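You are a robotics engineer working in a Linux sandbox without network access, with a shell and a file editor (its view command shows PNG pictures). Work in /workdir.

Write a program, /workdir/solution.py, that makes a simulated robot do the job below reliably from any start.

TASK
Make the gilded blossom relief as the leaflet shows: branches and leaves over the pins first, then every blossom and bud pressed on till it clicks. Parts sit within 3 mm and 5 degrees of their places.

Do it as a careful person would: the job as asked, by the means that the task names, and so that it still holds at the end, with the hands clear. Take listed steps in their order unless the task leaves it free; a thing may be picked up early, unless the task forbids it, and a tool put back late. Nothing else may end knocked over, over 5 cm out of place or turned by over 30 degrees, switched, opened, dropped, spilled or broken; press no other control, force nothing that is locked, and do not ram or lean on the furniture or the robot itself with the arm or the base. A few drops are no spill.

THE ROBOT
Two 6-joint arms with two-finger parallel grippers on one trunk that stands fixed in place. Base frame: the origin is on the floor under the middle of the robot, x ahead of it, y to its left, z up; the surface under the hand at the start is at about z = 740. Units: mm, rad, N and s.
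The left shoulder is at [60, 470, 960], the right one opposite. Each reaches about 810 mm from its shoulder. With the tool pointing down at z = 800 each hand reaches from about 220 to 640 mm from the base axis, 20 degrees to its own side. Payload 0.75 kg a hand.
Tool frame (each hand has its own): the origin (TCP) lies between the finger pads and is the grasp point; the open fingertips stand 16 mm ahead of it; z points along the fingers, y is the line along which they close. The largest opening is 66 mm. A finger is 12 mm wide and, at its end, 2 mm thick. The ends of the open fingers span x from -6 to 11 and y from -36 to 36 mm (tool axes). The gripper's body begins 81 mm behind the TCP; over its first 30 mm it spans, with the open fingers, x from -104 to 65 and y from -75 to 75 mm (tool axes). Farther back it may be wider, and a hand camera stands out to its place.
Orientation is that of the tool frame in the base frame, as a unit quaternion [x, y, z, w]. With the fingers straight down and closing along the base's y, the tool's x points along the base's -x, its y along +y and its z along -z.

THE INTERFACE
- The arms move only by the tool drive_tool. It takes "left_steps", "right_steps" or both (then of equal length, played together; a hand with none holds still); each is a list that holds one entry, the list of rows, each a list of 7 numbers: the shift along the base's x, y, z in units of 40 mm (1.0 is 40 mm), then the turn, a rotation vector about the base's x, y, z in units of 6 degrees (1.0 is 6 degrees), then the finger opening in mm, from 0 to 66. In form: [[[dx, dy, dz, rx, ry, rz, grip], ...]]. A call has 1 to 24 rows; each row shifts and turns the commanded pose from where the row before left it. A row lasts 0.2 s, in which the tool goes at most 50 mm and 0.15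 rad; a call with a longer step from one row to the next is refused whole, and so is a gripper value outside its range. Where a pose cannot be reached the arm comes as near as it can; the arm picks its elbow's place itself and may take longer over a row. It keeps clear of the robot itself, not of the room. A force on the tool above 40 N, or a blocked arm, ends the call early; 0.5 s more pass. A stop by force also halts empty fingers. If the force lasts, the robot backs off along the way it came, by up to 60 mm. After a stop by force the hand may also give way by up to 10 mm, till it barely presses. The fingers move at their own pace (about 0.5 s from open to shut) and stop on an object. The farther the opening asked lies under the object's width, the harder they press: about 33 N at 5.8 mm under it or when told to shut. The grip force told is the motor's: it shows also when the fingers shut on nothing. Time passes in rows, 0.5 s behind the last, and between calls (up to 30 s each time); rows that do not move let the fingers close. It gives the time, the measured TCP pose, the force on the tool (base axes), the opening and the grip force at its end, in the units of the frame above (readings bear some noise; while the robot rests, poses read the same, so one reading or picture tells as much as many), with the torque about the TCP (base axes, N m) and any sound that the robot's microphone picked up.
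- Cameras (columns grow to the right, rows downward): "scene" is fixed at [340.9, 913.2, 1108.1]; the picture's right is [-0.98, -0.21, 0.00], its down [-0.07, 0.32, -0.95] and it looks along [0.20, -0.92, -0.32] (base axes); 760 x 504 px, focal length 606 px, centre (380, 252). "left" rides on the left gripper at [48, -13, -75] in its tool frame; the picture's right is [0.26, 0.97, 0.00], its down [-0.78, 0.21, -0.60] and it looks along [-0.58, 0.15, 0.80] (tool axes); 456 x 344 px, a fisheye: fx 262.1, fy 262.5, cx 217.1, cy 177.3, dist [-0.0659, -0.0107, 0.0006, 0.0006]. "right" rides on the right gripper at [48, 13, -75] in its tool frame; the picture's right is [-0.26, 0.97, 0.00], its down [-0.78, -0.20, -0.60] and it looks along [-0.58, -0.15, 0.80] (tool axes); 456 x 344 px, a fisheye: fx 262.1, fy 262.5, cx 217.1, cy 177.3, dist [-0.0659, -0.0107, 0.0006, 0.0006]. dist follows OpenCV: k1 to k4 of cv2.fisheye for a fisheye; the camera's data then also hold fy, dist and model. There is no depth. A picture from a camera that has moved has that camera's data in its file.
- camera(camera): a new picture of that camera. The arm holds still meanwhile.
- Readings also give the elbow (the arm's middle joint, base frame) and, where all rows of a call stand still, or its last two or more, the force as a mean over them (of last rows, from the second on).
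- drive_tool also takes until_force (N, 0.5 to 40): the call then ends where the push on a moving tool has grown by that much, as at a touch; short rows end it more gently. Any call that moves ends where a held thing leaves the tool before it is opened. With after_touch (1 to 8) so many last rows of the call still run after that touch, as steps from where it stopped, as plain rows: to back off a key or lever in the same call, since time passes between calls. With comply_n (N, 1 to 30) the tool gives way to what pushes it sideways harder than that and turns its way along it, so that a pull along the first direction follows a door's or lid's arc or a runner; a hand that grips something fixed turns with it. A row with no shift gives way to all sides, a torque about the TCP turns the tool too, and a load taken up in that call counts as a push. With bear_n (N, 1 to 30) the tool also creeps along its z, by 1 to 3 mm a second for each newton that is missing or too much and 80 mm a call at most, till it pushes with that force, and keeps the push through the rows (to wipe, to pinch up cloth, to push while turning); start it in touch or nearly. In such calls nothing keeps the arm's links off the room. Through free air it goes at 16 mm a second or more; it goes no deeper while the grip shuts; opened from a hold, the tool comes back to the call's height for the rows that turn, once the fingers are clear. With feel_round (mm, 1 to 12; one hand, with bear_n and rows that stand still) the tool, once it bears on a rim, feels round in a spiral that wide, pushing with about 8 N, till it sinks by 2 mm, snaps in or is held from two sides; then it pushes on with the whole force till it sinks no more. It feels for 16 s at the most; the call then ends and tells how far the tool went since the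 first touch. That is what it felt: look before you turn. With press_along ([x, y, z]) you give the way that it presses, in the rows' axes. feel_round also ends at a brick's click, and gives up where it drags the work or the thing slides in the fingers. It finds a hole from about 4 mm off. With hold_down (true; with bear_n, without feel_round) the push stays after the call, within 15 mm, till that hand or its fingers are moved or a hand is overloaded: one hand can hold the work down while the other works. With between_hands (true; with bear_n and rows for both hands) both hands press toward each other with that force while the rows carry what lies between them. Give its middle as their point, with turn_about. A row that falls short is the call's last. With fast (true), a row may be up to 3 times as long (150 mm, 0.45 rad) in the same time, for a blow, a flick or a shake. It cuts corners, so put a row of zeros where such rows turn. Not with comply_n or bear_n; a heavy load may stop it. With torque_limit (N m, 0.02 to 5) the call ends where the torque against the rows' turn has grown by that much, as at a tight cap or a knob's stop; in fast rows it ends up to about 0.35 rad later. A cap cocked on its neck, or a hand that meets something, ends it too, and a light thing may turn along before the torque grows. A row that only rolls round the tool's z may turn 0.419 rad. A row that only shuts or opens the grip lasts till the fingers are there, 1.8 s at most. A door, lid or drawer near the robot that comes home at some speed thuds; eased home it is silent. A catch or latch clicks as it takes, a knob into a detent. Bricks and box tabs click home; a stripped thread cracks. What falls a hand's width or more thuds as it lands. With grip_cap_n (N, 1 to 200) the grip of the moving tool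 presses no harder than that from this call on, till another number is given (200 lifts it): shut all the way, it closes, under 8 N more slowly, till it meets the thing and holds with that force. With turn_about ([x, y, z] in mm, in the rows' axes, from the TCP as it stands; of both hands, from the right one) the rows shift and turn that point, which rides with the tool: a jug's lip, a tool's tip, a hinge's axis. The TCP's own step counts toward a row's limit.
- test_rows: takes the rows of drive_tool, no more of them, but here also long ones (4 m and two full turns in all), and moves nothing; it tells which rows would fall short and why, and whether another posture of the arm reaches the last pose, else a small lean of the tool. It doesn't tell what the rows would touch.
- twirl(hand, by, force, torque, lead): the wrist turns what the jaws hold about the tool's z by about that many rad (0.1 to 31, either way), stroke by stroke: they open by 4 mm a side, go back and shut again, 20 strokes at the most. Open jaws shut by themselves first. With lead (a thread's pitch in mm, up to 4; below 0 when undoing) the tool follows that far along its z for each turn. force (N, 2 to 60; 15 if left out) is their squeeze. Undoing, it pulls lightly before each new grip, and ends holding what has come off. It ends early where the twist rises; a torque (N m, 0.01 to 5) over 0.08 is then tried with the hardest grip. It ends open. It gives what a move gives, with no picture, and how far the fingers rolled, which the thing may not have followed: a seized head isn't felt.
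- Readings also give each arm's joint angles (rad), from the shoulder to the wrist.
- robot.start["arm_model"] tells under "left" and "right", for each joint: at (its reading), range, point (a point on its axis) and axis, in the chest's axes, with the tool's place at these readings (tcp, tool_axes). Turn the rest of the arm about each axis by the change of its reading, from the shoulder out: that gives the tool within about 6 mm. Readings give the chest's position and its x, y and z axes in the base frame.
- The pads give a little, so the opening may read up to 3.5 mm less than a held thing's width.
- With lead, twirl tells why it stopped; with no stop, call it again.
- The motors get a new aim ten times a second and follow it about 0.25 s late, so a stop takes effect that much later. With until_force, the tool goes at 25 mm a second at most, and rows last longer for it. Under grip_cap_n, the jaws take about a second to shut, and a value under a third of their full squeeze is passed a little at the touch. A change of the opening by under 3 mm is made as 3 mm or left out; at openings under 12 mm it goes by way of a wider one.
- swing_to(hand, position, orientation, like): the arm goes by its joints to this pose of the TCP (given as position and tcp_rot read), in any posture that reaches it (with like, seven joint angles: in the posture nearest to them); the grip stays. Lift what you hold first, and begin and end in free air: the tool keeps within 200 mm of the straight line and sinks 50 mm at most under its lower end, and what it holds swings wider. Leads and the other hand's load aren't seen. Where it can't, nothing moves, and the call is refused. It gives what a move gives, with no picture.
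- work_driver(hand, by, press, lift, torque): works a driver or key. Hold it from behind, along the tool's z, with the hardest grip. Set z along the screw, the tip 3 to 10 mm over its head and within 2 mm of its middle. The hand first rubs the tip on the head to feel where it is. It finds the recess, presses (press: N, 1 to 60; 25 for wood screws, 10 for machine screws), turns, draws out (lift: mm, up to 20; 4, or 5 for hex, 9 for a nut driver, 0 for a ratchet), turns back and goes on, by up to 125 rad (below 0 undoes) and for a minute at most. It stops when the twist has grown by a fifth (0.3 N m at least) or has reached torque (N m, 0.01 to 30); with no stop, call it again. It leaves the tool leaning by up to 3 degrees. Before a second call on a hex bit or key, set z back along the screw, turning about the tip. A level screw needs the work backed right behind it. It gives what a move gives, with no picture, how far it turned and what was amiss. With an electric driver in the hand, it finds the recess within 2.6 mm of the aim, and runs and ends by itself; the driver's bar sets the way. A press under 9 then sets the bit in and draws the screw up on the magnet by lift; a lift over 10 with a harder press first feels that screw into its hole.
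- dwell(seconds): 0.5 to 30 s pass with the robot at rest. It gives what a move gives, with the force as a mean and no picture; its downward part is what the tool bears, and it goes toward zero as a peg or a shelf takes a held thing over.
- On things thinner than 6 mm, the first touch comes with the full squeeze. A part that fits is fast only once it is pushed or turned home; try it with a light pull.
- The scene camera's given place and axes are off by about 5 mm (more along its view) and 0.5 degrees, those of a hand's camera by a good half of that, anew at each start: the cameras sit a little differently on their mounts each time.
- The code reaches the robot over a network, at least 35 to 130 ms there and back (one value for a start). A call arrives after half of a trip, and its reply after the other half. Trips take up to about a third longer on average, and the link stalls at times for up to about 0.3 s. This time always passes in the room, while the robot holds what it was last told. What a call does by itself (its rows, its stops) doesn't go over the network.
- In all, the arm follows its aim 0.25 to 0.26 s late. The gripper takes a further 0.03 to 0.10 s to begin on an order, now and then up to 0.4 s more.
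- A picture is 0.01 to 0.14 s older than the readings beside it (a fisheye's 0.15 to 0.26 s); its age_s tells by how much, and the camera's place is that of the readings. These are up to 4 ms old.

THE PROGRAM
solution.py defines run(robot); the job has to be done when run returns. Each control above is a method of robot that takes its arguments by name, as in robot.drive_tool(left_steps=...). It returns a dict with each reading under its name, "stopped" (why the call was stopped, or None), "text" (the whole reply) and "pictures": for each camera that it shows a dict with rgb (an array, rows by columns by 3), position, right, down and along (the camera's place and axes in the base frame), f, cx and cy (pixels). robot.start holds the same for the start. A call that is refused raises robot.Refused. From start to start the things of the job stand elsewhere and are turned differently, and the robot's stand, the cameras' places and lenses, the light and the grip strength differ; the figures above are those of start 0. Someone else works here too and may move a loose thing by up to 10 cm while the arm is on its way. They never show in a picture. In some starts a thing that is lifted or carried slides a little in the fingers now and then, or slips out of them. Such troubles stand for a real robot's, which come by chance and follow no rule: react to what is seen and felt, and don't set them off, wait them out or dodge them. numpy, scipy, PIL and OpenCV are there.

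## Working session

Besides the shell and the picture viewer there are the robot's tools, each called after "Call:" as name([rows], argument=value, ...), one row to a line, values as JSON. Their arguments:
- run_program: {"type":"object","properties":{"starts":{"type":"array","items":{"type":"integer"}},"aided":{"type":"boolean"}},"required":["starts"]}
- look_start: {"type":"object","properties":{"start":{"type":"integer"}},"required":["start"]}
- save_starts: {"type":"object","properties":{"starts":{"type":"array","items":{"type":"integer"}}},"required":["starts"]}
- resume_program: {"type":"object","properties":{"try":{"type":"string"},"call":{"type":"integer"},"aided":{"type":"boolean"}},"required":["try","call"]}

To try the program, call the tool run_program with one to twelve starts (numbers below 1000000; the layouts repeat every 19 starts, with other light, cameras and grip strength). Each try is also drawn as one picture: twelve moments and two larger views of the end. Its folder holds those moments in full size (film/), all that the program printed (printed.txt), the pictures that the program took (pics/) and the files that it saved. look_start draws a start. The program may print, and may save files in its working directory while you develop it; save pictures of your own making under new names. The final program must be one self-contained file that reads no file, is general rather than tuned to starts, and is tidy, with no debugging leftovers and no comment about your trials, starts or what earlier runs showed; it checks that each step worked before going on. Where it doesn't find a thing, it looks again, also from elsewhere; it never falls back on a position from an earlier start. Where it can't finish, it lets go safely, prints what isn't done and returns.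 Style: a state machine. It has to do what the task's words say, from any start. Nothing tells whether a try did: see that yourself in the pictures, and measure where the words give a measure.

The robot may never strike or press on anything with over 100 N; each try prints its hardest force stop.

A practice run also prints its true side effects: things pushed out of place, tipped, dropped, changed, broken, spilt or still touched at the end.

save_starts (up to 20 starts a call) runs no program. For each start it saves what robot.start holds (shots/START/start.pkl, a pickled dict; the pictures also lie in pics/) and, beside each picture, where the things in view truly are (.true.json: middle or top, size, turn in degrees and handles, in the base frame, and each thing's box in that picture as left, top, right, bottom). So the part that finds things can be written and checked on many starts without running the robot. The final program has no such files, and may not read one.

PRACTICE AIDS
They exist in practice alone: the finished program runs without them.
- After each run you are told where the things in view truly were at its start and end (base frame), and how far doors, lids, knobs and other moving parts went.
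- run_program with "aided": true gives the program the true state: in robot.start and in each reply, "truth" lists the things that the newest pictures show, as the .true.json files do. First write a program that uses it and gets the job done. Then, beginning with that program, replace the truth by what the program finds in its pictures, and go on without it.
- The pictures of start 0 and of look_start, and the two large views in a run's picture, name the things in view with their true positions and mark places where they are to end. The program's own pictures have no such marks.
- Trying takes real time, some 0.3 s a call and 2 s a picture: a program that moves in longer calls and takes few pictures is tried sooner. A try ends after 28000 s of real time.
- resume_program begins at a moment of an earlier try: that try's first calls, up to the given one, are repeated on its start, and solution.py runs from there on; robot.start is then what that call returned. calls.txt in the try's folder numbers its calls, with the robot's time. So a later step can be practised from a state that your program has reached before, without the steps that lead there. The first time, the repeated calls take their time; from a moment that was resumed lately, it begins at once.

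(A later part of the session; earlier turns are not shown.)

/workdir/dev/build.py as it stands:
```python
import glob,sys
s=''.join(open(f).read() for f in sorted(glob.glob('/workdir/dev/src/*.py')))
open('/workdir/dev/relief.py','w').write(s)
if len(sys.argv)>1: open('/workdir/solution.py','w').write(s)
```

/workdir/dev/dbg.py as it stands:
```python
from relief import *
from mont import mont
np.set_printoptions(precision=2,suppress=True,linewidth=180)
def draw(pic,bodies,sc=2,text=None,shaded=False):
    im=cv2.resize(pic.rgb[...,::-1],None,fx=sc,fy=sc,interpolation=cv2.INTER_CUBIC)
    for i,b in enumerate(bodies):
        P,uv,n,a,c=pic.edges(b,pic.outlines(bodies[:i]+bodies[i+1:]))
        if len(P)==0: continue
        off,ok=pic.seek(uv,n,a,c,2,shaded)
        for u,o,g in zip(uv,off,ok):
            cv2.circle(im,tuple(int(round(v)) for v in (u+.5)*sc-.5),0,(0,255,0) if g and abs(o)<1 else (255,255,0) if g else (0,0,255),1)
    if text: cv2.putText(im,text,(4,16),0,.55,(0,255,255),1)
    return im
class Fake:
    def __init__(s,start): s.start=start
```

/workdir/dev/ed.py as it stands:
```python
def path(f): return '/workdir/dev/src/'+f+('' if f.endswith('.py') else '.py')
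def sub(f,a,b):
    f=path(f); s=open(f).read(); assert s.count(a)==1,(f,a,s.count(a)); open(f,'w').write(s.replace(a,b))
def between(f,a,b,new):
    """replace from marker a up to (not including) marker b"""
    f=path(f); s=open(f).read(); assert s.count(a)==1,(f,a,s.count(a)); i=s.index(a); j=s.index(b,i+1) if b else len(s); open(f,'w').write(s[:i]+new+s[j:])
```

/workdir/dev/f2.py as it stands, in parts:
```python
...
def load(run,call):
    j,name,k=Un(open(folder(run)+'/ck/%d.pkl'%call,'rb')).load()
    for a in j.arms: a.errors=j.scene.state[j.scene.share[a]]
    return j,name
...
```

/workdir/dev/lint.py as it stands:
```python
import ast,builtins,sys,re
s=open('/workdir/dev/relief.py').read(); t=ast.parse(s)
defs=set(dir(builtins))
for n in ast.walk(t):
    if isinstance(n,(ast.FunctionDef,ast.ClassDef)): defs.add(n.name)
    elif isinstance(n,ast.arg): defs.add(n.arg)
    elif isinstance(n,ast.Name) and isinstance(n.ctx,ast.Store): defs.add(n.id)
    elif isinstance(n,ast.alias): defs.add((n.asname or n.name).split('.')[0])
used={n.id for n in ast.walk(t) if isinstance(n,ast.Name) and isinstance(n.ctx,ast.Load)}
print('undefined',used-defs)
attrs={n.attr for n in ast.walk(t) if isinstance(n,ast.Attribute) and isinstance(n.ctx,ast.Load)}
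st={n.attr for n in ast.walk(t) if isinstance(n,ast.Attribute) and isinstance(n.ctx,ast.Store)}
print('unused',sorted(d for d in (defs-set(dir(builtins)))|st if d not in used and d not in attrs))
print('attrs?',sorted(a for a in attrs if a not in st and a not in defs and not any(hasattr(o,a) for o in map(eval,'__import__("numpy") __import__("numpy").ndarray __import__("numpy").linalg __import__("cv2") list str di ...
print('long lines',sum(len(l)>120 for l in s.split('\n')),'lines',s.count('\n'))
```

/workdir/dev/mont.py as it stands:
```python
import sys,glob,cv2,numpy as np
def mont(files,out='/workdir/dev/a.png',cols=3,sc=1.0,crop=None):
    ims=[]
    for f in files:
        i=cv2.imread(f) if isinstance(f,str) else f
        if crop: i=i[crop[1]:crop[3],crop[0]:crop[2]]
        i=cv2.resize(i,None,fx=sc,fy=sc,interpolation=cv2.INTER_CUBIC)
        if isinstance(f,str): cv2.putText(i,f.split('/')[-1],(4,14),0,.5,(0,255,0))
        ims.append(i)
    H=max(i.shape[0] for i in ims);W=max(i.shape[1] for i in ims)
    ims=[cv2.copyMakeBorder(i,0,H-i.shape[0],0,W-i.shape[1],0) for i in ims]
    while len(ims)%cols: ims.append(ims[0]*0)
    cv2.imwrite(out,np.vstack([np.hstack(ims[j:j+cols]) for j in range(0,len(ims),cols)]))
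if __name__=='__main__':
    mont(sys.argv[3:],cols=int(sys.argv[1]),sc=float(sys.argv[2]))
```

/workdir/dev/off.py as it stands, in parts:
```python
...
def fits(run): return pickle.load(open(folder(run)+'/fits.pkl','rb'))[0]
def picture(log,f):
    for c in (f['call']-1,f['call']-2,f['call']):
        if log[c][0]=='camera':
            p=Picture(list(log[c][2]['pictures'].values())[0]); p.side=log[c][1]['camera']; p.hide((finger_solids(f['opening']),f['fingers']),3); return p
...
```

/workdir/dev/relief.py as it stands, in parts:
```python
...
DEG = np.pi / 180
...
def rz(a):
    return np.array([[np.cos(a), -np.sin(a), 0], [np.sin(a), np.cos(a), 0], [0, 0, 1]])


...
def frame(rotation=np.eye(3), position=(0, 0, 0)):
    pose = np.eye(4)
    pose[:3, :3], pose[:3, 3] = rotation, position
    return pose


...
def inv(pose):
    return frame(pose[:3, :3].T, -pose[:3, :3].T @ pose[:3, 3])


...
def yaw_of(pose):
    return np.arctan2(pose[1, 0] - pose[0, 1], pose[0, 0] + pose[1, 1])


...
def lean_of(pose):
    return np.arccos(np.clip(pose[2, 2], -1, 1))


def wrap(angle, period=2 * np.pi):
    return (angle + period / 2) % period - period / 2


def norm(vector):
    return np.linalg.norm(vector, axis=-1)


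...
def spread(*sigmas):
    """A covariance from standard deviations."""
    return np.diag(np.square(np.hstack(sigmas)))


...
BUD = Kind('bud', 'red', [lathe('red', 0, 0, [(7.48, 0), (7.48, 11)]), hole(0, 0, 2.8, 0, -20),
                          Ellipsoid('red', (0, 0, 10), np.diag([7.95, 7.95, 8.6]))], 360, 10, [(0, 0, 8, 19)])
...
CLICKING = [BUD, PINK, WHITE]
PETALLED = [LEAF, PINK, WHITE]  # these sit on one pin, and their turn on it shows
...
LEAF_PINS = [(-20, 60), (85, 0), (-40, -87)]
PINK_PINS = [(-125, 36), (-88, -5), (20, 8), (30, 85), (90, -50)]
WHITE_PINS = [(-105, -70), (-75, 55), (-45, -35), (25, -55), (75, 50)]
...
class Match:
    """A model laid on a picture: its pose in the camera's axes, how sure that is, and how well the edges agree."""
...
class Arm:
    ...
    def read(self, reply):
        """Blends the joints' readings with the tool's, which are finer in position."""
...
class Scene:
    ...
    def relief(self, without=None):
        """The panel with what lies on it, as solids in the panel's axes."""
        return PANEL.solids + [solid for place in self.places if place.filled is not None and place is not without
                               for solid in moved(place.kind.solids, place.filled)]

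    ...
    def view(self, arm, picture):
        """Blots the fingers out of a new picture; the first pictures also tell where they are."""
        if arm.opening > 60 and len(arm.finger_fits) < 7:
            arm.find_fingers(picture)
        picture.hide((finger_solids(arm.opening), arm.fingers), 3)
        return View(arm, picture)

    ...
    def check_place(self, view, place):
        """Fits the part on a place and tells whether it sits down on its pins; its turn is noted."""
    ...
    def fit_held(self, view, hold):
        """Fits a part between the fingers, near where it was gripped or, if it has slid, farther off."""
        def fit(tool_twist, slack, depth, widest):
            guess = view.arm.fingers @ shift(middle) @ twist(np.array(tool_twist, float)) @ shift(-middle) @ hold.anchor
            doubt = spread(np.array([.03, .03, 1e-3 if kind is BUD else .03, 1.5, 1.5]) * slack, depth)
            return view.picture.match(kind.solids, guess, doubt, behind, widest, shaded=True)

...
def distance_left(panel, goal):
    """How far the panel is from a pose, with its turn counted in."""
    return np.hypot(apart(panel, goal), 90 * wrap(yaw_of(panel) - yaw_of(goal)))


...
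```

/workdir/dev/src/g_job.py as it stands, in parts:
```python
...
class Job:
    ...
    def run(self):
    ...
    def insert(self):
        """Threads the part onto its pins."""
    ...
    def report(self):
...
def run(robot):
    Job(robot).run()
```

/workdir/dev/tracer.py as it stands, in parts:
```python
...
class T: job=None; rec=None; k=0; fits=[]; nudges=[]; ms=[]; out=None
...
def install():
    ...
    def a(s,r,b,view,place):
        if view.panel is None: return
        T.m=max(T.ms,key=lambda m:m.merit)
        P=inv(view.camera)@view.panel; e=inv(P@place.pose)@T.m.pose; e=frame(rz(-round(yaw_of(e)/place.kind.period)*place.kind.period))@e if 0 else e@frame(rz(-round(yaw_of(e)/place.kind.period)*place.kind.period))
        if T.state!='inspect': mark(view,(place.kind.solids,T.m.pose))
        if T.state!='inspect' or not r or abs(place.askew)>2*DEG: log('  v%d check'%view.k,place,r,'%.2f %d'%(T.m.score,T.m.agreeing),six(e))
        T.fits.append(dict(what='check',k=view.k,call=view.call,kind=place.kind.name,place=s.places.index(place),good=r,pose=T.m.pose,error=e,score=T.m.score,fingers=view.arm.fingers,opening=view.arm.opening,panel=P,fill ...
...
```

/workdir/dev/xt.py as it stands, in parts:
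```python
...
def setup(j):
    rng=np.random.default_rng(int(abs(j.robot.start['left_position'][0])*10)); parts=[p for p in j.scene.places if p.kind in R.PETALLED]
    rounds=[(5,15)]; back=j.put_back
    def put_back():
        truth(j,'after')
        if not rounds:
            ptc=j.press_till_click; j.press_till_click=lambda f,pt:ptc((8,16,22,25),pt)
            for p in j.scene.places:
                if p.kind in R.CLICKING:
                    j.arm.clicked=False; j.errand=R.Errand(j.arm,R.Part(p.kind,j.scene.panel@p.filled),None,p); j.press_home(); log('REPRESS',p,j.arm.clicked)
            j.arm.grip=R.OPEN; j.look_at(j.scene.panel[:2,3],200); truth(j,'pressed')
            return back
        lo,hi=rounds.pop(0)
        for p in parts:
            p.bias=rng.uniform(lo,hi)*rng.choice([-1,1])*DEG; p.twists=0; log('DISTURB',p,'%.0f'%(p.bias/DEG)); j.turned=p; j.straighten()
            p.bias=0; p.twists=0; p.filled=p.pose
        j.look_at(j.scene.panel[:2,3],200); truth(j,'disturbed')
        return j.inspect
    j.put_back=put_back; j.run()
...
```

```bash
cd /workdir/runs; for r in 058_start421 058_start404 058_start78 058_start418; do echo "== $r"; grep -E "^TRUTH" $r/trace.txt; echo "repress clicks: $(grep -c 'REPRESS.*True' $r/trace.txt) of $(grep -c REPRESS $r/trace.txt); straighten: $(grep -c ^STRAIGHTEN $r/trace.txt); noway $(grep -c 'NO WAY' $r/trace.txt); settlefail $(grep -c 'settle failed' $r/trace.txt)"; awk '/^TRUTH after/{f=1} f' $r/trace.txt | grep -E "heard|force" | head; grep "turning" $r/trace.txt | sed -E 's/.*at (\([^)]*\)) [-0-9.]+ (.)[a-z]* tilt/\1\2/; s/ room /r/; s/, /,/' | tr '\n' ' '; echo;  awk '/^TRUTH after/{f=1} f' $r/trace.txt | grep "move end" | sed -E 's/.*\] \[([^]]*)\].*/\1/' | awk '{m=sqrt($1*$1+$2*$2); if(m>a)a=m; if($3<b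)b=$3; if($3>c)c=$3; n++} END{print n,"turn moves; max side",a,"fz",b,c}'; done
```

```text
== 058_start421
TRUTH after 0:-1/-0.9 1:+0/+0.2 2:-1/+2.9 3:+0/+0.6 4:+0/+0.4 5:+2/+2.5 8:-1/-0.2 9:+0/+0.6 10:+1/+1.2 11:+0/+0.1 12:+0/-0.0
TRUTH disturbed 0:-10/+0.0 1:+0/+0.0 2:-8/+0.0 3:-14/+0.0 4:-11/+0.0 5:+5/+0.0 8:+5/+0.0 9:-8/+0.0 10:+9/+0.0 11:-13/+0.0 12:+11/+0.0
TRUTH after 0:-1/-1.2 1:+0/+0.4 2:-1/-2.6 3:-1/-0.9 4:+0/-0.4 5:-1/-0.5 8:+0/+0.6 9:+0/-0.4 10:+1/+0.8 11:-1/-0.6 12:-1/-1.0
TRUTH pressed 0:-1/-1.2 1:+0/+0.4 2:-1/-2.6 3:-1/-0.9 4:-1/-0.4 5:-1/-0.5 8:+0/+0.6 9:+0/-0.4 10:+1/+0.8 11:-1/-0.6 12:-1/-1.0
repress clicks: 0 of 13; straighten: 25; noway 0; settlefail 1
(-20,60)l 18r9.8 (85,0)r 0r7.3 (-40,-87)l 0r5.1 (-125,36)l 0r5.8 (-88,-5)l 0r5.8 (20,8)r 0r9.9 (30,85)r 18r10.0 (90,-50)r 0r5.9 (-105,-70)l 0r10.0 (-75,55)l 10r5.8 (-45,-35)l 0r7.2 (25,-55)r 10r7.1 (75,50)r 0r6.3 (-20,60)l 18r9.8 (-40,-87)l 0r5.1 (-125,36)l 0r5.8 (-88,-5)l 0r6.0 (20,8)r 0r9.3 (30,85)r 18r10.0 (90,-50)r 0r6.1 (-105,-70)l 0r10.0 (-75,55)l 10r5.8 (-45,-35)l 10r6.7 (25,-55)r 10r7.5 (75,50)r 0r6.3 
25 turn moves; max side 10.8467 fz  7.6
== 058_start404
TRUTH after 0:+0/+0.4 1:+0/-0.2 2:+0/-0.2 4:-1/-1.7 6:+1/+0.6 7:+0/+0.1 8:+1/+0.6 9:+1/+0.4 10:+2/+1.5 11:+0/-0.0 12:+0/-0.2
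TRUTH disturbed 0:-14/+0.0 1:+0/+0.0 2:-14/+0.0 4:+13/+0.0 6:-13/+0.0 7:-14/+0.0 8:-6/+0.0 9:+9/+0.0 10:-10/+0.0 11:-13/+0.0 12:-13/+0.0
TRUTH after 0:+0/+0.7 1:+0/+0.0 2:+1/+1.6 4:+0/+0.2 6:+0/+0.0 7:-2/-1.2 8:-1/-0.5 9:+0/+0.0 10:+0/-0.1 11:+0/-1.6 12:-1/-1.0
TRUTH pressed 0:+0/+0.7 1:+0/+0.0 2:+1/+1.6 4:+0/+0.2 6:+0/+0.0 7:-2/-1.2 8:-1/-0.5 9:+1/+0.0 10:+0/-0.1 11:+0/-1.6 12:-1/-1.0
repress clicks: 0 of 13; straighten: 27; noway 0; settlefail 1
(-20,60)l 18r9.8 (85,0)r 0r7.7 (-40,-87)r 0r10.0 (-125,36)l 0r5.8 (-88,-5)l 0r8.2 (20,8)r 0r10.0 (30,85)r 10r10.0 (90,-50)r 0r6.9 (-105,-70)l 0r10.0 (-75,55)l 10r5.8 (-45,-35)l 10r7.7 (25,-55)l 18r7.0 (75,50)r 0r6.3 (-20,60)l 18r9.8 (-40,-87)r 0r10.0 (-125,36)l 0r5.8 (-88,-5)l 0r8.7 (20,8)r 0r10.0 (30,85)r 10r10.0 (90,-50)r 0r6.9 (-105,-70)l 0r10.0 (-75,55)l 10r5.8 (-45,-35)l 10r7.7 (25,-55)r 10r7.6 (-40,-87)r 0r9.7 (-40,-87)r 0r9.5 (75,50)r 0r6.3 
25 turn moves; max side 12.1433 fz  12.0
== 058_start78
TRUTH after 0:-2/-1.6 1:-1/-0.4 2:-1/+0.6 4:-1/-0.6 6:+0/+0.1 7:-1/-0.8 8:+0/+0.5 9:+1/+1.3 10:+0/-0.4 11:-1/-0.7 12:-1/-1.3
TRUTH disturbed 0:-14/+0.0 1:-9/+0.0 2:-12/+0.0 4:+10/+0.0 6:+12/+0.0 7:+7/+0.0 8:-15/+0.0 9:-9/+0.0 10:-5/+0.0 11:+9/+0.0 12:+12/+0.0
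TRUTH after 0:+0/-0.2 1:+0/-0.3 2:+0/+2.1 4:+1/+0.8 6:+1/+0.2 7:+0/-0.5 8:-1/-0.5 9:+0/-0.9 10:+0/+0.0 11:+1/+0.7 12:+1/+0.1
TRUTH pressed 0:+0/-0.2 1:+0/-0.3 2:+0/+2.1 4:+1/+0.8 6:+1/+0.2 7:+0/-0.5 8:-1/-0.5 9:+0/-0.9 10:+0/+0.0 11:+1/+0.7 12:+1/+0.1
repress clicks: 0 of 13; straighten: 27; noway 0; settlefail 0
(-40,-87)r 0r9.2 (-20,60)r 10r10.0 (85,0)r 0r9.4 (-40,-87)l 0r5.2 (-125,36)l 0r5.8 (-88,-5)l 0r8.5 (20,8)r 0r9.1 (30,85)r 10r10.0 (90,-50)r 0r5.8 (-105,-70)l 0r8.4 (-75,55)l 10r5.8 (-45,-35)l 10r7.6 (25,-55)r 0r10.0 (75,50)r 0r6.4 (-20,60)r 10r10.0 (85,0)r 0r9.3 (-40,-87)r 0r10.0 (-125,36)l 0r5.8 (-88,-5)l 0r8.7 (20,8)r 0r9.3 (30,85)r 10r10.0 (90,-50)r 0r6.0 (-105,-70)l 0r8.6 (-75,55)l 10r5.8 (-45,-35)l 10r7.6 (25,-55)r 0r10.0 (75,50)r 0r6.3 
26 turn moves; max side 11.8229 fz -3.4 7.9
== 058_start418
TRUTH after 0:+0/+0.2 1:+0/-0.2 2:-1/-0.3 4:-1/-0.6 5:+0/+0.6 7:-1/-1.5 8:+2/+2.0 9:-1/-0.6 10:+0/-0.2 11:-1/-0.7 12:-1/-0.8
TRUTH disturbed 0:+8/+0.0 1:+8/+0.0 2:-15/+0.0 4:+13/+0.0 5:-5/+0.0 7:+4/+0.0 8:+4/+0.0 9:-7/+0.0 10:-8/+0.0 11:+9/+0.0 12:-14/+0.0
TRUTH after 0:-1/-0.8 1:-1/-0.8 2:-1/-0.2 4:+0/+1.1 5:-1/-0.4 7:+0/-0.3 8:+1/+1.2 9:-1/-0.1 10:+0/-0.0 11:-1/-1.2 12:-1/-1.2
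TRUTH pressed 0:-1/-0.8 1:-1/-0.8 2:-1/-0.2 4:+0/+1.1 5:-1/-0.4 7:-1/-0.3 8:+1/+1.2 9:+1/-0.1 10:+0/-0.0 11:-1/-1.2 12:-1/-1.2
repress clicks: 0 of 13; straighten: 26; noway 0; settlefail 0
(-20,60)l 18r5.9 (85,0)r 0r8.6 (-40,-87)r 0r10.0 (-125,36)l 0r5.8 (-88,-5)l 0r8.5 (20,8)r 0r10.0 (30,85)r 10r10.0 (90,-50)r 0r6.0 (-105,-70)l 0r10.0 (-75,55)l 10r5.8 (-45,-35)l 0r7.3 (25,-55)r 0r10.0 (75,50)r 0r6.2 (-20,60)l 18r5.6 (85,0)r 0r8.5 (-40,-87)r 0r10.0 (-125,36)l 0r5.8 (-88,-5)l 0r8.7 (20,8)r 0r10.0 (30,85)r 10r10.0 (90,-50)r 0r6.0 (-105,-70)l 0r10.0 (-75,55)l 10r5.8 (-45,-35)l 0r7.4 (25,-55)r 0r10.0 (75,50)r 0r6.3 
28 turn moves; max side 10.7415 fz -2.6 7.1
```

```bash
cd /workdir/runs; for r in 058_start421 058_start404; do grep -A9 "DISTURB leaf rosette at (85" $r/trace.txt | cut -c1-200; echo; done; cd ../dev; cat > z4.py <<'EOF'
"""error of the measured turn against the truth, by number of agreeing edge points"""
import pickle,sys,glob,re
from dbg import *
import relief as R
rows=[]
for d in sorted(glob.glob('../runs/05[78]*')):
    log=pickle.load(open(d+'/log.pkl','rb')); fits,_=pickle.load(open(d+'/fits.pkl','rb'))
    places=[(None,None)]*4+[(p,60) for p in LEAF_PINS]+[(None,None)]*3+[(p,72) for p in PINK_PINS+WHITE_PINS]
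    for f in fits:
        if f['what']!='check' or not f['good']: continue
        pin,per=places[f['place']]
        if pin is None: continue
        tr=next((r['truth'] for n,k,r in log[f['call']:f['call']-3:-1] if n=='camera' and r.get('truth')),[]); P=[t for t in tr if t['name']=='gilded panel']
        if not P: continue
        c,y=np.array(P[0]['centre']),P[0]['yaw']
        for t in tr:
            if t['name']==f['kind'] and norm((rz(-y*DEG)@(np.array(t['centre'])-c))[:2]-pin)<4:
                e=(yaw_of(f['error'])/DEG-(t['yaw']-y)+per/2)%per-per/2
                rows.append((e,f['score'],norm(f['pose'][:3,3]),f['place'],f['k'],d[-12:],f['kind'][:2],np.degrees(np.arctan2(norm(f['pose'][:2,3]),f['pose'][2,3]))))
a=np.array([r[:4]+(r[7],) for r in rows]); print(len(a))
for lo,hi in((.55,.62),(.62,.7),(.7,.8),(.8,.9),(.9,1.1)):
    m=(a[:,1]>=lo)&(a[:,1]<hi); print('score',lo,hi,m.sum(),'sd %.2f max %.1f'%(a[m,0].std(),abs(a[m,0]).max()))
for lo,hi in((0,150),(150,200),(200,240),(240,280),(280,400)):
    m=(a[:,2]>=lo)&(a[:,2]<hi); print('dist',lo,hi,m.sum(),'sd %.2f max %.1f'%(a[m,0].std(),abs(a[m,0]).max(initial=0)))
for r in sorted(rows,key=lambda r:-abs(r[0]))[:16]: print('%.1f s%.2f d%.0f place %d v%d %s %s off %.0f'%r)
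EOF
python3 z4.py
```

```text
DISTURB leaf rosette at (85, 0) 14
STRAIGHTEN #1047 t1201 sb0
    turning leaf rosette at (85, 0) -13.4 right tilt 0 room 7.3
  v165 check leaf rosette at (85, 0) True 0.78 153 [-0.9 -1.1 0.2 -0.1 -0.6 0.7]
    settle failed [0.1 -0.0 -4.9] False [-0.9 -0.9 -0.3]
DISTURB leaf rosette at (-40, -87) -8
STRAIGHTEN #1055 t1219 sb0
    turning leaf rosette at (-40, -87) 10.8 left tilt 0 room 5.1
  v166 check leaf rosette at (-40, -87) True 0.77 147 [-0.7 -0.6 -0.4 -0.3 0.3 -0.0]
    shut 35.5

DISTURB leaf rosette at (85, 0) 13
STRAIGHTEN #1086 t1253 sb0
    turning leaf rosette at (85, 0) -12.9 right tilt 0 room 7.7
  v171 check leaf rosette at (85, 0) True 0.78 140 [-0.6 -0.9 -0.1 0.4 0.1 -0.0]
    settle failed [-0.1 -0.5 -4.1] False [-4.2 -3.1 4.2]
DISTURB leaf rosette at (-40, -87) -14
STRAIGHTEN #1094 t1270 sb0
    turning leaf rosette at (-40, -87) 13.8 right tilt 0 room 10.0
  v172 check leaf rosette at (-40, -87) True 0.78 145 [-0.1 -0.8 -0.9 0.1 -0.0 0.6]
    shut 32.9

1179
score 0.55 0.62 34 sd 1.51 max 5.1
score 0.62 0.7 116 sd 1.04 max 3.9
score 0.7 0.8 387 sd 0.68 max 2.8
score 0.8 0.9 219 sd 0.85 max 3.4
score 0.9 1.1 423 sd 0.76 max 2.9
dist 0 150 342 sd 0.48 max 1.3
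dist 150 200 93 sd 0.62 max 2.9
dist 200 240 516 sd 0.65 max 2.3
dist 240 280 196 sd 1.32 max 5.1
dist 280 400 32 sd 1.92 max 2.9
5.1 s0.57 d264 place 6 v170 /058_start78 le off 37
3.9 s0.67 d260 place 6 v162 058_start421 le off 41
-3.8 s0.60 d262 place 6 v235 057_start418 le off 42
-3.4 s0.81 d244 place 19 v238 /058_start78 wh off 54
-3.3 s0.81 d245 place 19 v210 /058_start78 wh off 54
-3.3 s0.81 d242 place 19 v214 /058_start78 wh off 54
3.2 s0.60 d263 place 6 v211 057_start421 le off 38
-3.0 s0.81 d244 place 19 v230 /058_start78 wh off 54
2.9 s0.89 d198 place 18 v248 058_start404 wh off 43
-2.9 s0.80 d244 place 19 v205 /058_start78 wh off 54
2.9 s0.94 d285 place 19 v241 058_start404 wh off 15
2.8 s0.70 d258 place 6 v221 058_start421 le off 41
-2.7 s0.90 d281 place 13 v224 /058_start78 pi off 9
2.6 s0.93 d286 place 19 v235 058_start404 wh off 15
2.6 s0.94 d285 place 19 v199 058_start404 wh off 15
2.6 s0.90 d272 place 13 v217 058_start404 pi off 5
```

```bash
cd /workdir/dev; cat > z5.py <<'EOF'
import pickle,sys
from dbg import *
d='../runs/'+sys.argv[1]; a,b=map(int,sys.argv[2:4])
log=pickle.load(open(d+'/log.pkl','rb')); fits,nud=pickle.load(open(d+'/fits.pkl','rb'))
m=log[0][2]['arm_model']['right']; print(m['range'],m['at'])
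for n in range(a,b):
    name,k,r=log[n]
    if name=='camera': print(n,'camera'); continue
    rows=np.array(k['right_steps'][0]) if 'right_steps' in k else None
    print(n,None if rows is None else (rows[:,:3].sum(0)*40).round(1),r['right_position'],r['right_joint angles'],r['right_wrist_force'],r['right_width'])
for u in nud:
    if a<=u['call']<b: print(u['call'],u['step'],u['went'],u['angles1'],u['aim1'])
EOF
python3 z5.py 058_start421 1047 1057;  python3 z5.py 058_start404 1086 1096
```

```text
[[-3.05433, 3.05433], [-1.81514, 1.22173], [0.0, 0.0], [0.03491, 3.10669], [-3.05433, 3.05433], [-1.8326, 2.19911], [-3.05433, 3.05433]] [0.59917, 0.07976, 0.0, 1.67045, 0.00244, 1.40464, 0.59428]
1047 None [307.0, -548.1, 958.7] [-0.377, -0.297, 0.0, 2.232, 0.101, 1.162, 0.042] [1.3, -0.9, -1.0] 65.9
1048 None [306.9, -548.1, 958.8] [-0.377, -0.297, 0.0, 2.234, 0.101, 1.162, 0.042] [2.6, -0.5, -0.4] 65.9
1049 [  69.1  452.8 -132.8] [374.4, -97.7, 823.3] [0.836, 0.604, 0.0, 1.496, 0.099, 1.004, 0.759] [-4.6, -4.0, 1.7] 49.1
1050 camera
1051 [0. 0. 0.] [374.6, -97.6, 823.4] [0.836, 0.604, 0.0, 1.494, 0.099, 1.004, 0.759] [-3.5, -3.4, 1.4] 49.1
1052 [ -3.5  -0.4 -21.9] [373.2, -98.4, 805.9] [0.834, 0.635, 0.0, 1.504, 0.105, 0.97, -0.286] [-0.4, -0.7, 1.9] 49.1
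1053 [  1.6  -0.4 -24.9] [374.7, -97.9, 785.0] [0.834, 0.674, 0.0, 1.515, 0.106, 0.911, -0.291] [-1.6, -2.1, 13.0] 49.1
1054 [2.4 2.5 9.5] [374.5, -98.1, 785.2] [0.834, 0.672, 0.0, 1.515, 0.106, 0.913, -0.284] [-0.9, -0.9, -0.3] 49.1
1055 [ 0.1  1.6 46.1] [374.3, -98.1, 821.0] [0.833, 0.609, 0.0, 1.492, 0.106, 1.005, -0.286] [1.1, 1.4, -3.8] 49.1
1056 [ -70.8 -456.6  122.7] [307.3, -546.8, 957.4] [-0.37, -0.297, 0.0, 2.236, 0.099, 1.159, 0.059] [5.2, -0.4, 0.3] 49.1
[[-3.05433, 3.05433], [-1.81514, 1.22173], [0.0, 0.0], [0.03491, 3.10669], [-3.05433, 3.05433], [-1.8326, 2.19911], [-3.05433, 3.05433]] [0.72902, 0.22201, 0.0, 1.56486, -0.0007, 1.37113, 0.72536]
1086 None [300.9, -560.4, 953.8] [-0.36, -0.255, 0.0, 2.206, 0.002, 1.206, -0.068] [3.3, -1.8, -0.4] 66.1
1087 None [300.7, -560.5, 953.8] [-0.36, -0.255, 0.0, 2.206, 0.002, 1.206, -0.068] [1.2, -1.1, -1.4] 66.1
1088 [  55.5  438.7 -133.2] [348.9, -126.4, 822.2] [0.871, 0.529, 0.0, 1.634, 0.002, 0.993, 0.639] [-4.2, -4.4, 1.4] 49.0
1089 camera
1090 [0. 0. 0.] [349.0, -126.3, 822.2] [0.871, 0.529, 0.0, 1.634, 0.002, 0.993, 0.639] [-3.3, -4.7, 1.6] 49.0
1091 [  0.9   0.1 -22. ] [352.3, -125.1, 798.8] [0.866, 0.581, 0.0, 1.634, 0.003, 0.941, -0.408] [-2.0, -1.9, 1.9] 49.0
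1092 [ -1.5  -0.5 -23.6] [352.9, -124.8, 781.2] [0.866, 0.614, 0.0, 1.641, 0.005, 0.89, -0.421] [-2.0, -3.2, 16.1] 49.3
1093 [2.4 2.6 8.5] [352.8, -124.6, 781.2] [0.866, 0.614, 0.0, 1.642, 0.005, 0.89, -0.424] [-4.2, -3.1, 4.2] 49.3
1094 [ 1.4  1.9 45.7] [352.5, -124.3, 814.8] [0.867, 0.55, 0.0, 1.621, 0.005, 0.979, -0.419] [-0.2, 0.1, -3.1] 49.0
1095 [-0.4  0.3  3.1] [351.7, -123.5, 817.8] [0.869, 0.545, 0.0, 1.621, 0.005, 0.986, -0.419] [0.5, 0.7, -4.5] 49.0
```

```bash
cd /workdir/dev; cat > /tmp/e4.py <<'EOF'
import sys; sys.path.insert(0,'/workdir/dev')
from ed import sub,between
between('e_scene',"    def check_place(self, view, place):","    def fit_held(",'''    def check_place(self, view, place):
        """Fits the part on a place and tells whether it sits down on its pins; its turn, told from near by, is noted."""
        if view.panel is None:
            return False
        kind, panel = place.kind, inv(view.camera) @ view.panel
        seat, others = panel @ place.filled, [(self.relief(place), panel)]
        if kind in PETALLED and norm(seat[:3, 3]) > 235:
            return False
        doubt = spread(.03, .03, 1e-3 if kind is BUD else .05, 1, 1, 2)
        match = Match(seat, doubt)
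        for turn in (0, .25, -.25, .5) if kind in PETALLED else (0,):
            if match.score < .8:
                rival = view.picture.match(kind.solids, seat @ frame(rz(turn * kind.period)), doubt, others)
                match = max(match, rival, key=lambda fit: fit.merit)
        error = inv(seat) @ match.pose
        if (match.score < .55 or match.agreeing < 25 or norm(error[:2, 3]) > 2.5 or abs(error[2, 3]) > 3
                or lean_of(error) > 4 * DEG):
            return False
        if kind in PETALLED:
            place.filled = place.filled @ frame(rz(wrap(yaw_of(error), kind.period)))
        return True

''')
sub('e_scene',"Fits the part on a place and tells whether it sits down on its pins; its turn, told from near by, is noted.","Tells whether the part on a place sits down on its pins, and notes its turn, which takes a near view.")
sub('g_job',"seated and abs(place.askew) < 4 * DEG and place.presses % 4","seated and place.presses % 4")
between('g_job',"    def report(self):","def run(robot):",'''    def report(self):
        faults = []
        for place in self.scene.places:
            if place.filled is None or (place.kind in CLICKING and not place.clicked):
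                faults.append('the %s is not fitted' % place)
            elif abs(place.askew) > 5 * DEG:
                faults.append('the %s sits askew' % place)
        if self.home is not None and distance_left(self.scene.panel, self.home) > 45:
            faults.append('the panel is not back where it lay')
        print('Not done: %s.' % '; '.join(filter(None, [self.trouble] + faults)) if faults else 'The relief is made.')


''')
EOF
python3 /tmp/e4.py; python3 build.py; python3 lint.py; python3 - <<'EOF'
s=open('/workdir/dev/tracer.py').read()
s=s.replace("        if view.panel is None: return\n        T.m=max","        if view.panel is None or not T.ms: return\n        T.m=max")
open('/workdir/dev/tracer.py','w').write(s)
s=open('/workdir/dev/xt.py').read()
a=s.index("            ptc="); b=s.index("            return back")
s=s[:a]+s[b:]
s=s.replace("rounds=[(5,15)]","rounds=[(4,20)]")
open('/workdir/dev/xt.py','w').write(s)
EOF
python3 -c "import xt"; sed -n '/def inspect/,/def plan_push/p' src/g_job.py
```

```text
undefined set()
unused ['_', '__str__']
attrs? ['Refused', 'as_matrix', 'as_rotvec', 'default_rng', 'drive_tool', 'from_matrix', 'from_quat', 'uniform']
long lines 0 lines 2286
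    def inspect(self):
        """Before the next step, sees that all that has been fitted and could have shifted still sits right."""
        scene = self.scene
        unseen = [place for place in scene.places
                  if place.filled is not None and (place.kind in PETALLED or not scene.fast(place))]
        for u in (-70, 70):
            view = self.look_at(apply(scene.panel, [u, 0, 0]), 150)
            if self.find_panel(view):
                unseen = [place for place in unseen if not scene.check_place(view, place)]
        for place in unseen:
            view = self.look_at(apply(scene.panel, place.pose[:3, 3]), 110, roll=-.4)
            if not ((self.find_panel(view) and scene.check_place(view, place)) or scene.fast(place)):
                self.errand = Errand(self.arm, Part(place.kind, scene.panel @ place.filled), None, place)
                return self.check
        for place in scene.places:
            if abs(place.askew) > 3 * DEG and place.twists < 6 and not self.trouble:
                self.turned = place
                return self.straighten
        unfilled = {place.kind for place in scene.places if place.filled is None}
        self.step = next((step for step, kinds in enumerate(STEPS) if unfilled & set(kinds)), None)
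        return self.put_back if self.step is None else self.choose

    def straighten(self):
        """Grips a rosette or blossom that has got turned on its pin, and turns it back while bearing lightly on it."""
        place = self.turned

        def seen_askew():
            view = self.look()
            return self.find_panel(view) and self.scene.check_place(view, place) and abs(place.askew) > 1.5 * DEG

        place.twists += 1
        way = self.planner.turning(place)
        if way is None:
            return self.inspect
        arm, grip, tool = way
        self.use(arm)
        arm.grip = grip.opening
        self.travel(stand_off(arm, self.scene.panel @ place.filled @ tool, 45))
        if seen_askew():
            tool = self.panel @ place.filled @ tool
            if self.settle(shift(0, 0, 25) @ tool, 2) and self.settle(shift(0, 0, 1) @ tool, 1):
                for _ in range(3):
                    pin = self.panel @ place.pose
                    arm.set_grip(0)
                    arm.move([pin @ flat(0, 0, -1, -place.askew) @ inv(pin) @ arm.tool()], 5, free=False)
                    arm.press(0)
                    arm.set_grip(grip.opening)
                    if not seen_askew():
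                        break
        self.rise(CLEAR)
        return self.inspect

    def put_back(self):
        self.setbacks = 0
        return self.plan_push

    def plan_push(self):
```

```bash
cd /workdir; cat solution.py | head -20; cd dev; python3 build.py; python3 lint.py; cat xt.py; ls /workdir/runs | tail -30
```

```text
import sys; sys.path.insert(0,'/workdir/dev')
from xt import run
undefined set()
unused ['_', '__str__']
attrs? ['Refused', 'as_matrix', 'as_rotvec', 'default_rng', 'drive_tool', 'from_matrix', 'from_quat', 'uniform']
long lines 0 lines 2286
"""dev only: after the job, turns parts off on purpose and lets the program put them right"""
import tracer
from tracer import *
tracer.checkpoint=lambda *a:None
R.Place.askew=property(lambda s:0. if s.filled is None else wrap(yaw_of(s.filled)-getattr(s,'bias',0),s.kind.period))
def truth(j,what):
    seen={}
    for n,k,r in T.rec.log[::-1][:40]:
        tr=r.get('truth') or []; P=[t for t in tr if t['name']=='gilded panel']
        if not P: continue
        c,y=np.array(P[0]['centre']),P[0]['yaw']
        for t in tr:
            if t['name']=='leaf rosette' or 'blossom' in t['name']:
                per=60 if t['name']=='leaf rosette' else 72; l=rz(-y*DEG)@(np.array(t['centre'])-c); i=norm(PINS-l[:2]).argmin()
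                seen.setdefault(i,((t['yaw']-y+per/2)%per-per/2,l[2],t['tilt']))
        if len([1 for m,_,_ in T.rec.log[::-1][:40] if m=='camera'])and len(seen)==13: break
    mine={norm(PINS-p.pose[:2,3]).argmin():p.askew/DEG for p in j.scene.places if p.kind in R.PETALLED}
    log('TRUTH',what,*['%d:%+.0f/%+.1f%s'%(i,v[0],mine[i],'' if v[2]<2 and round(v[1]) in(6,18) else '(z%.0f,t%d)'%v[1:]) for i,v in sorted(seen.items())])
def setup(j):
    rng=np.random.default_rng(int(abs(j.robot.start['left_position'][0])*10)); parts=[p for p in j.scene.places if p.kind in R.PETALLED]
    rounds=[(4,20)]; back=j.put_back
    def put_back():
        truth(j,'after')
        if not rounds:
            return back
        lo,hi=rounds.pop(0)
        for p in parts:
            p.bias=rng.uniform(lo,hi)*rng.choice([-1,1])*DEG; p.twists=0; log('DISTURB',p,'%.0f'%(p.bias/DEG)); j.turned=p; j.straighten()
            p.bias=0; p.twists=0; p.filled=p.pose
        j.look_at(j.scene.panel[:2,3],200); truth(j,'disturbed')
        return j.inspect
    j.put_back=put_back; j.run()
def run(robot): tracer.run(robot,setup)
051_start78
052_start316
052_start404
052_start78
053_start316
053_start404
054_start404
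054_start78
055_start412
055_start413
055_start414
055_start415
055_start416
055_start417
055_start418
055_start419
055_start420
055_start421
055_start422
055_start423
056_start420
056_start421
057_start404
057_start418
057_start421
057_start78
058_start404
058_start418
058_start421
058_start78
```

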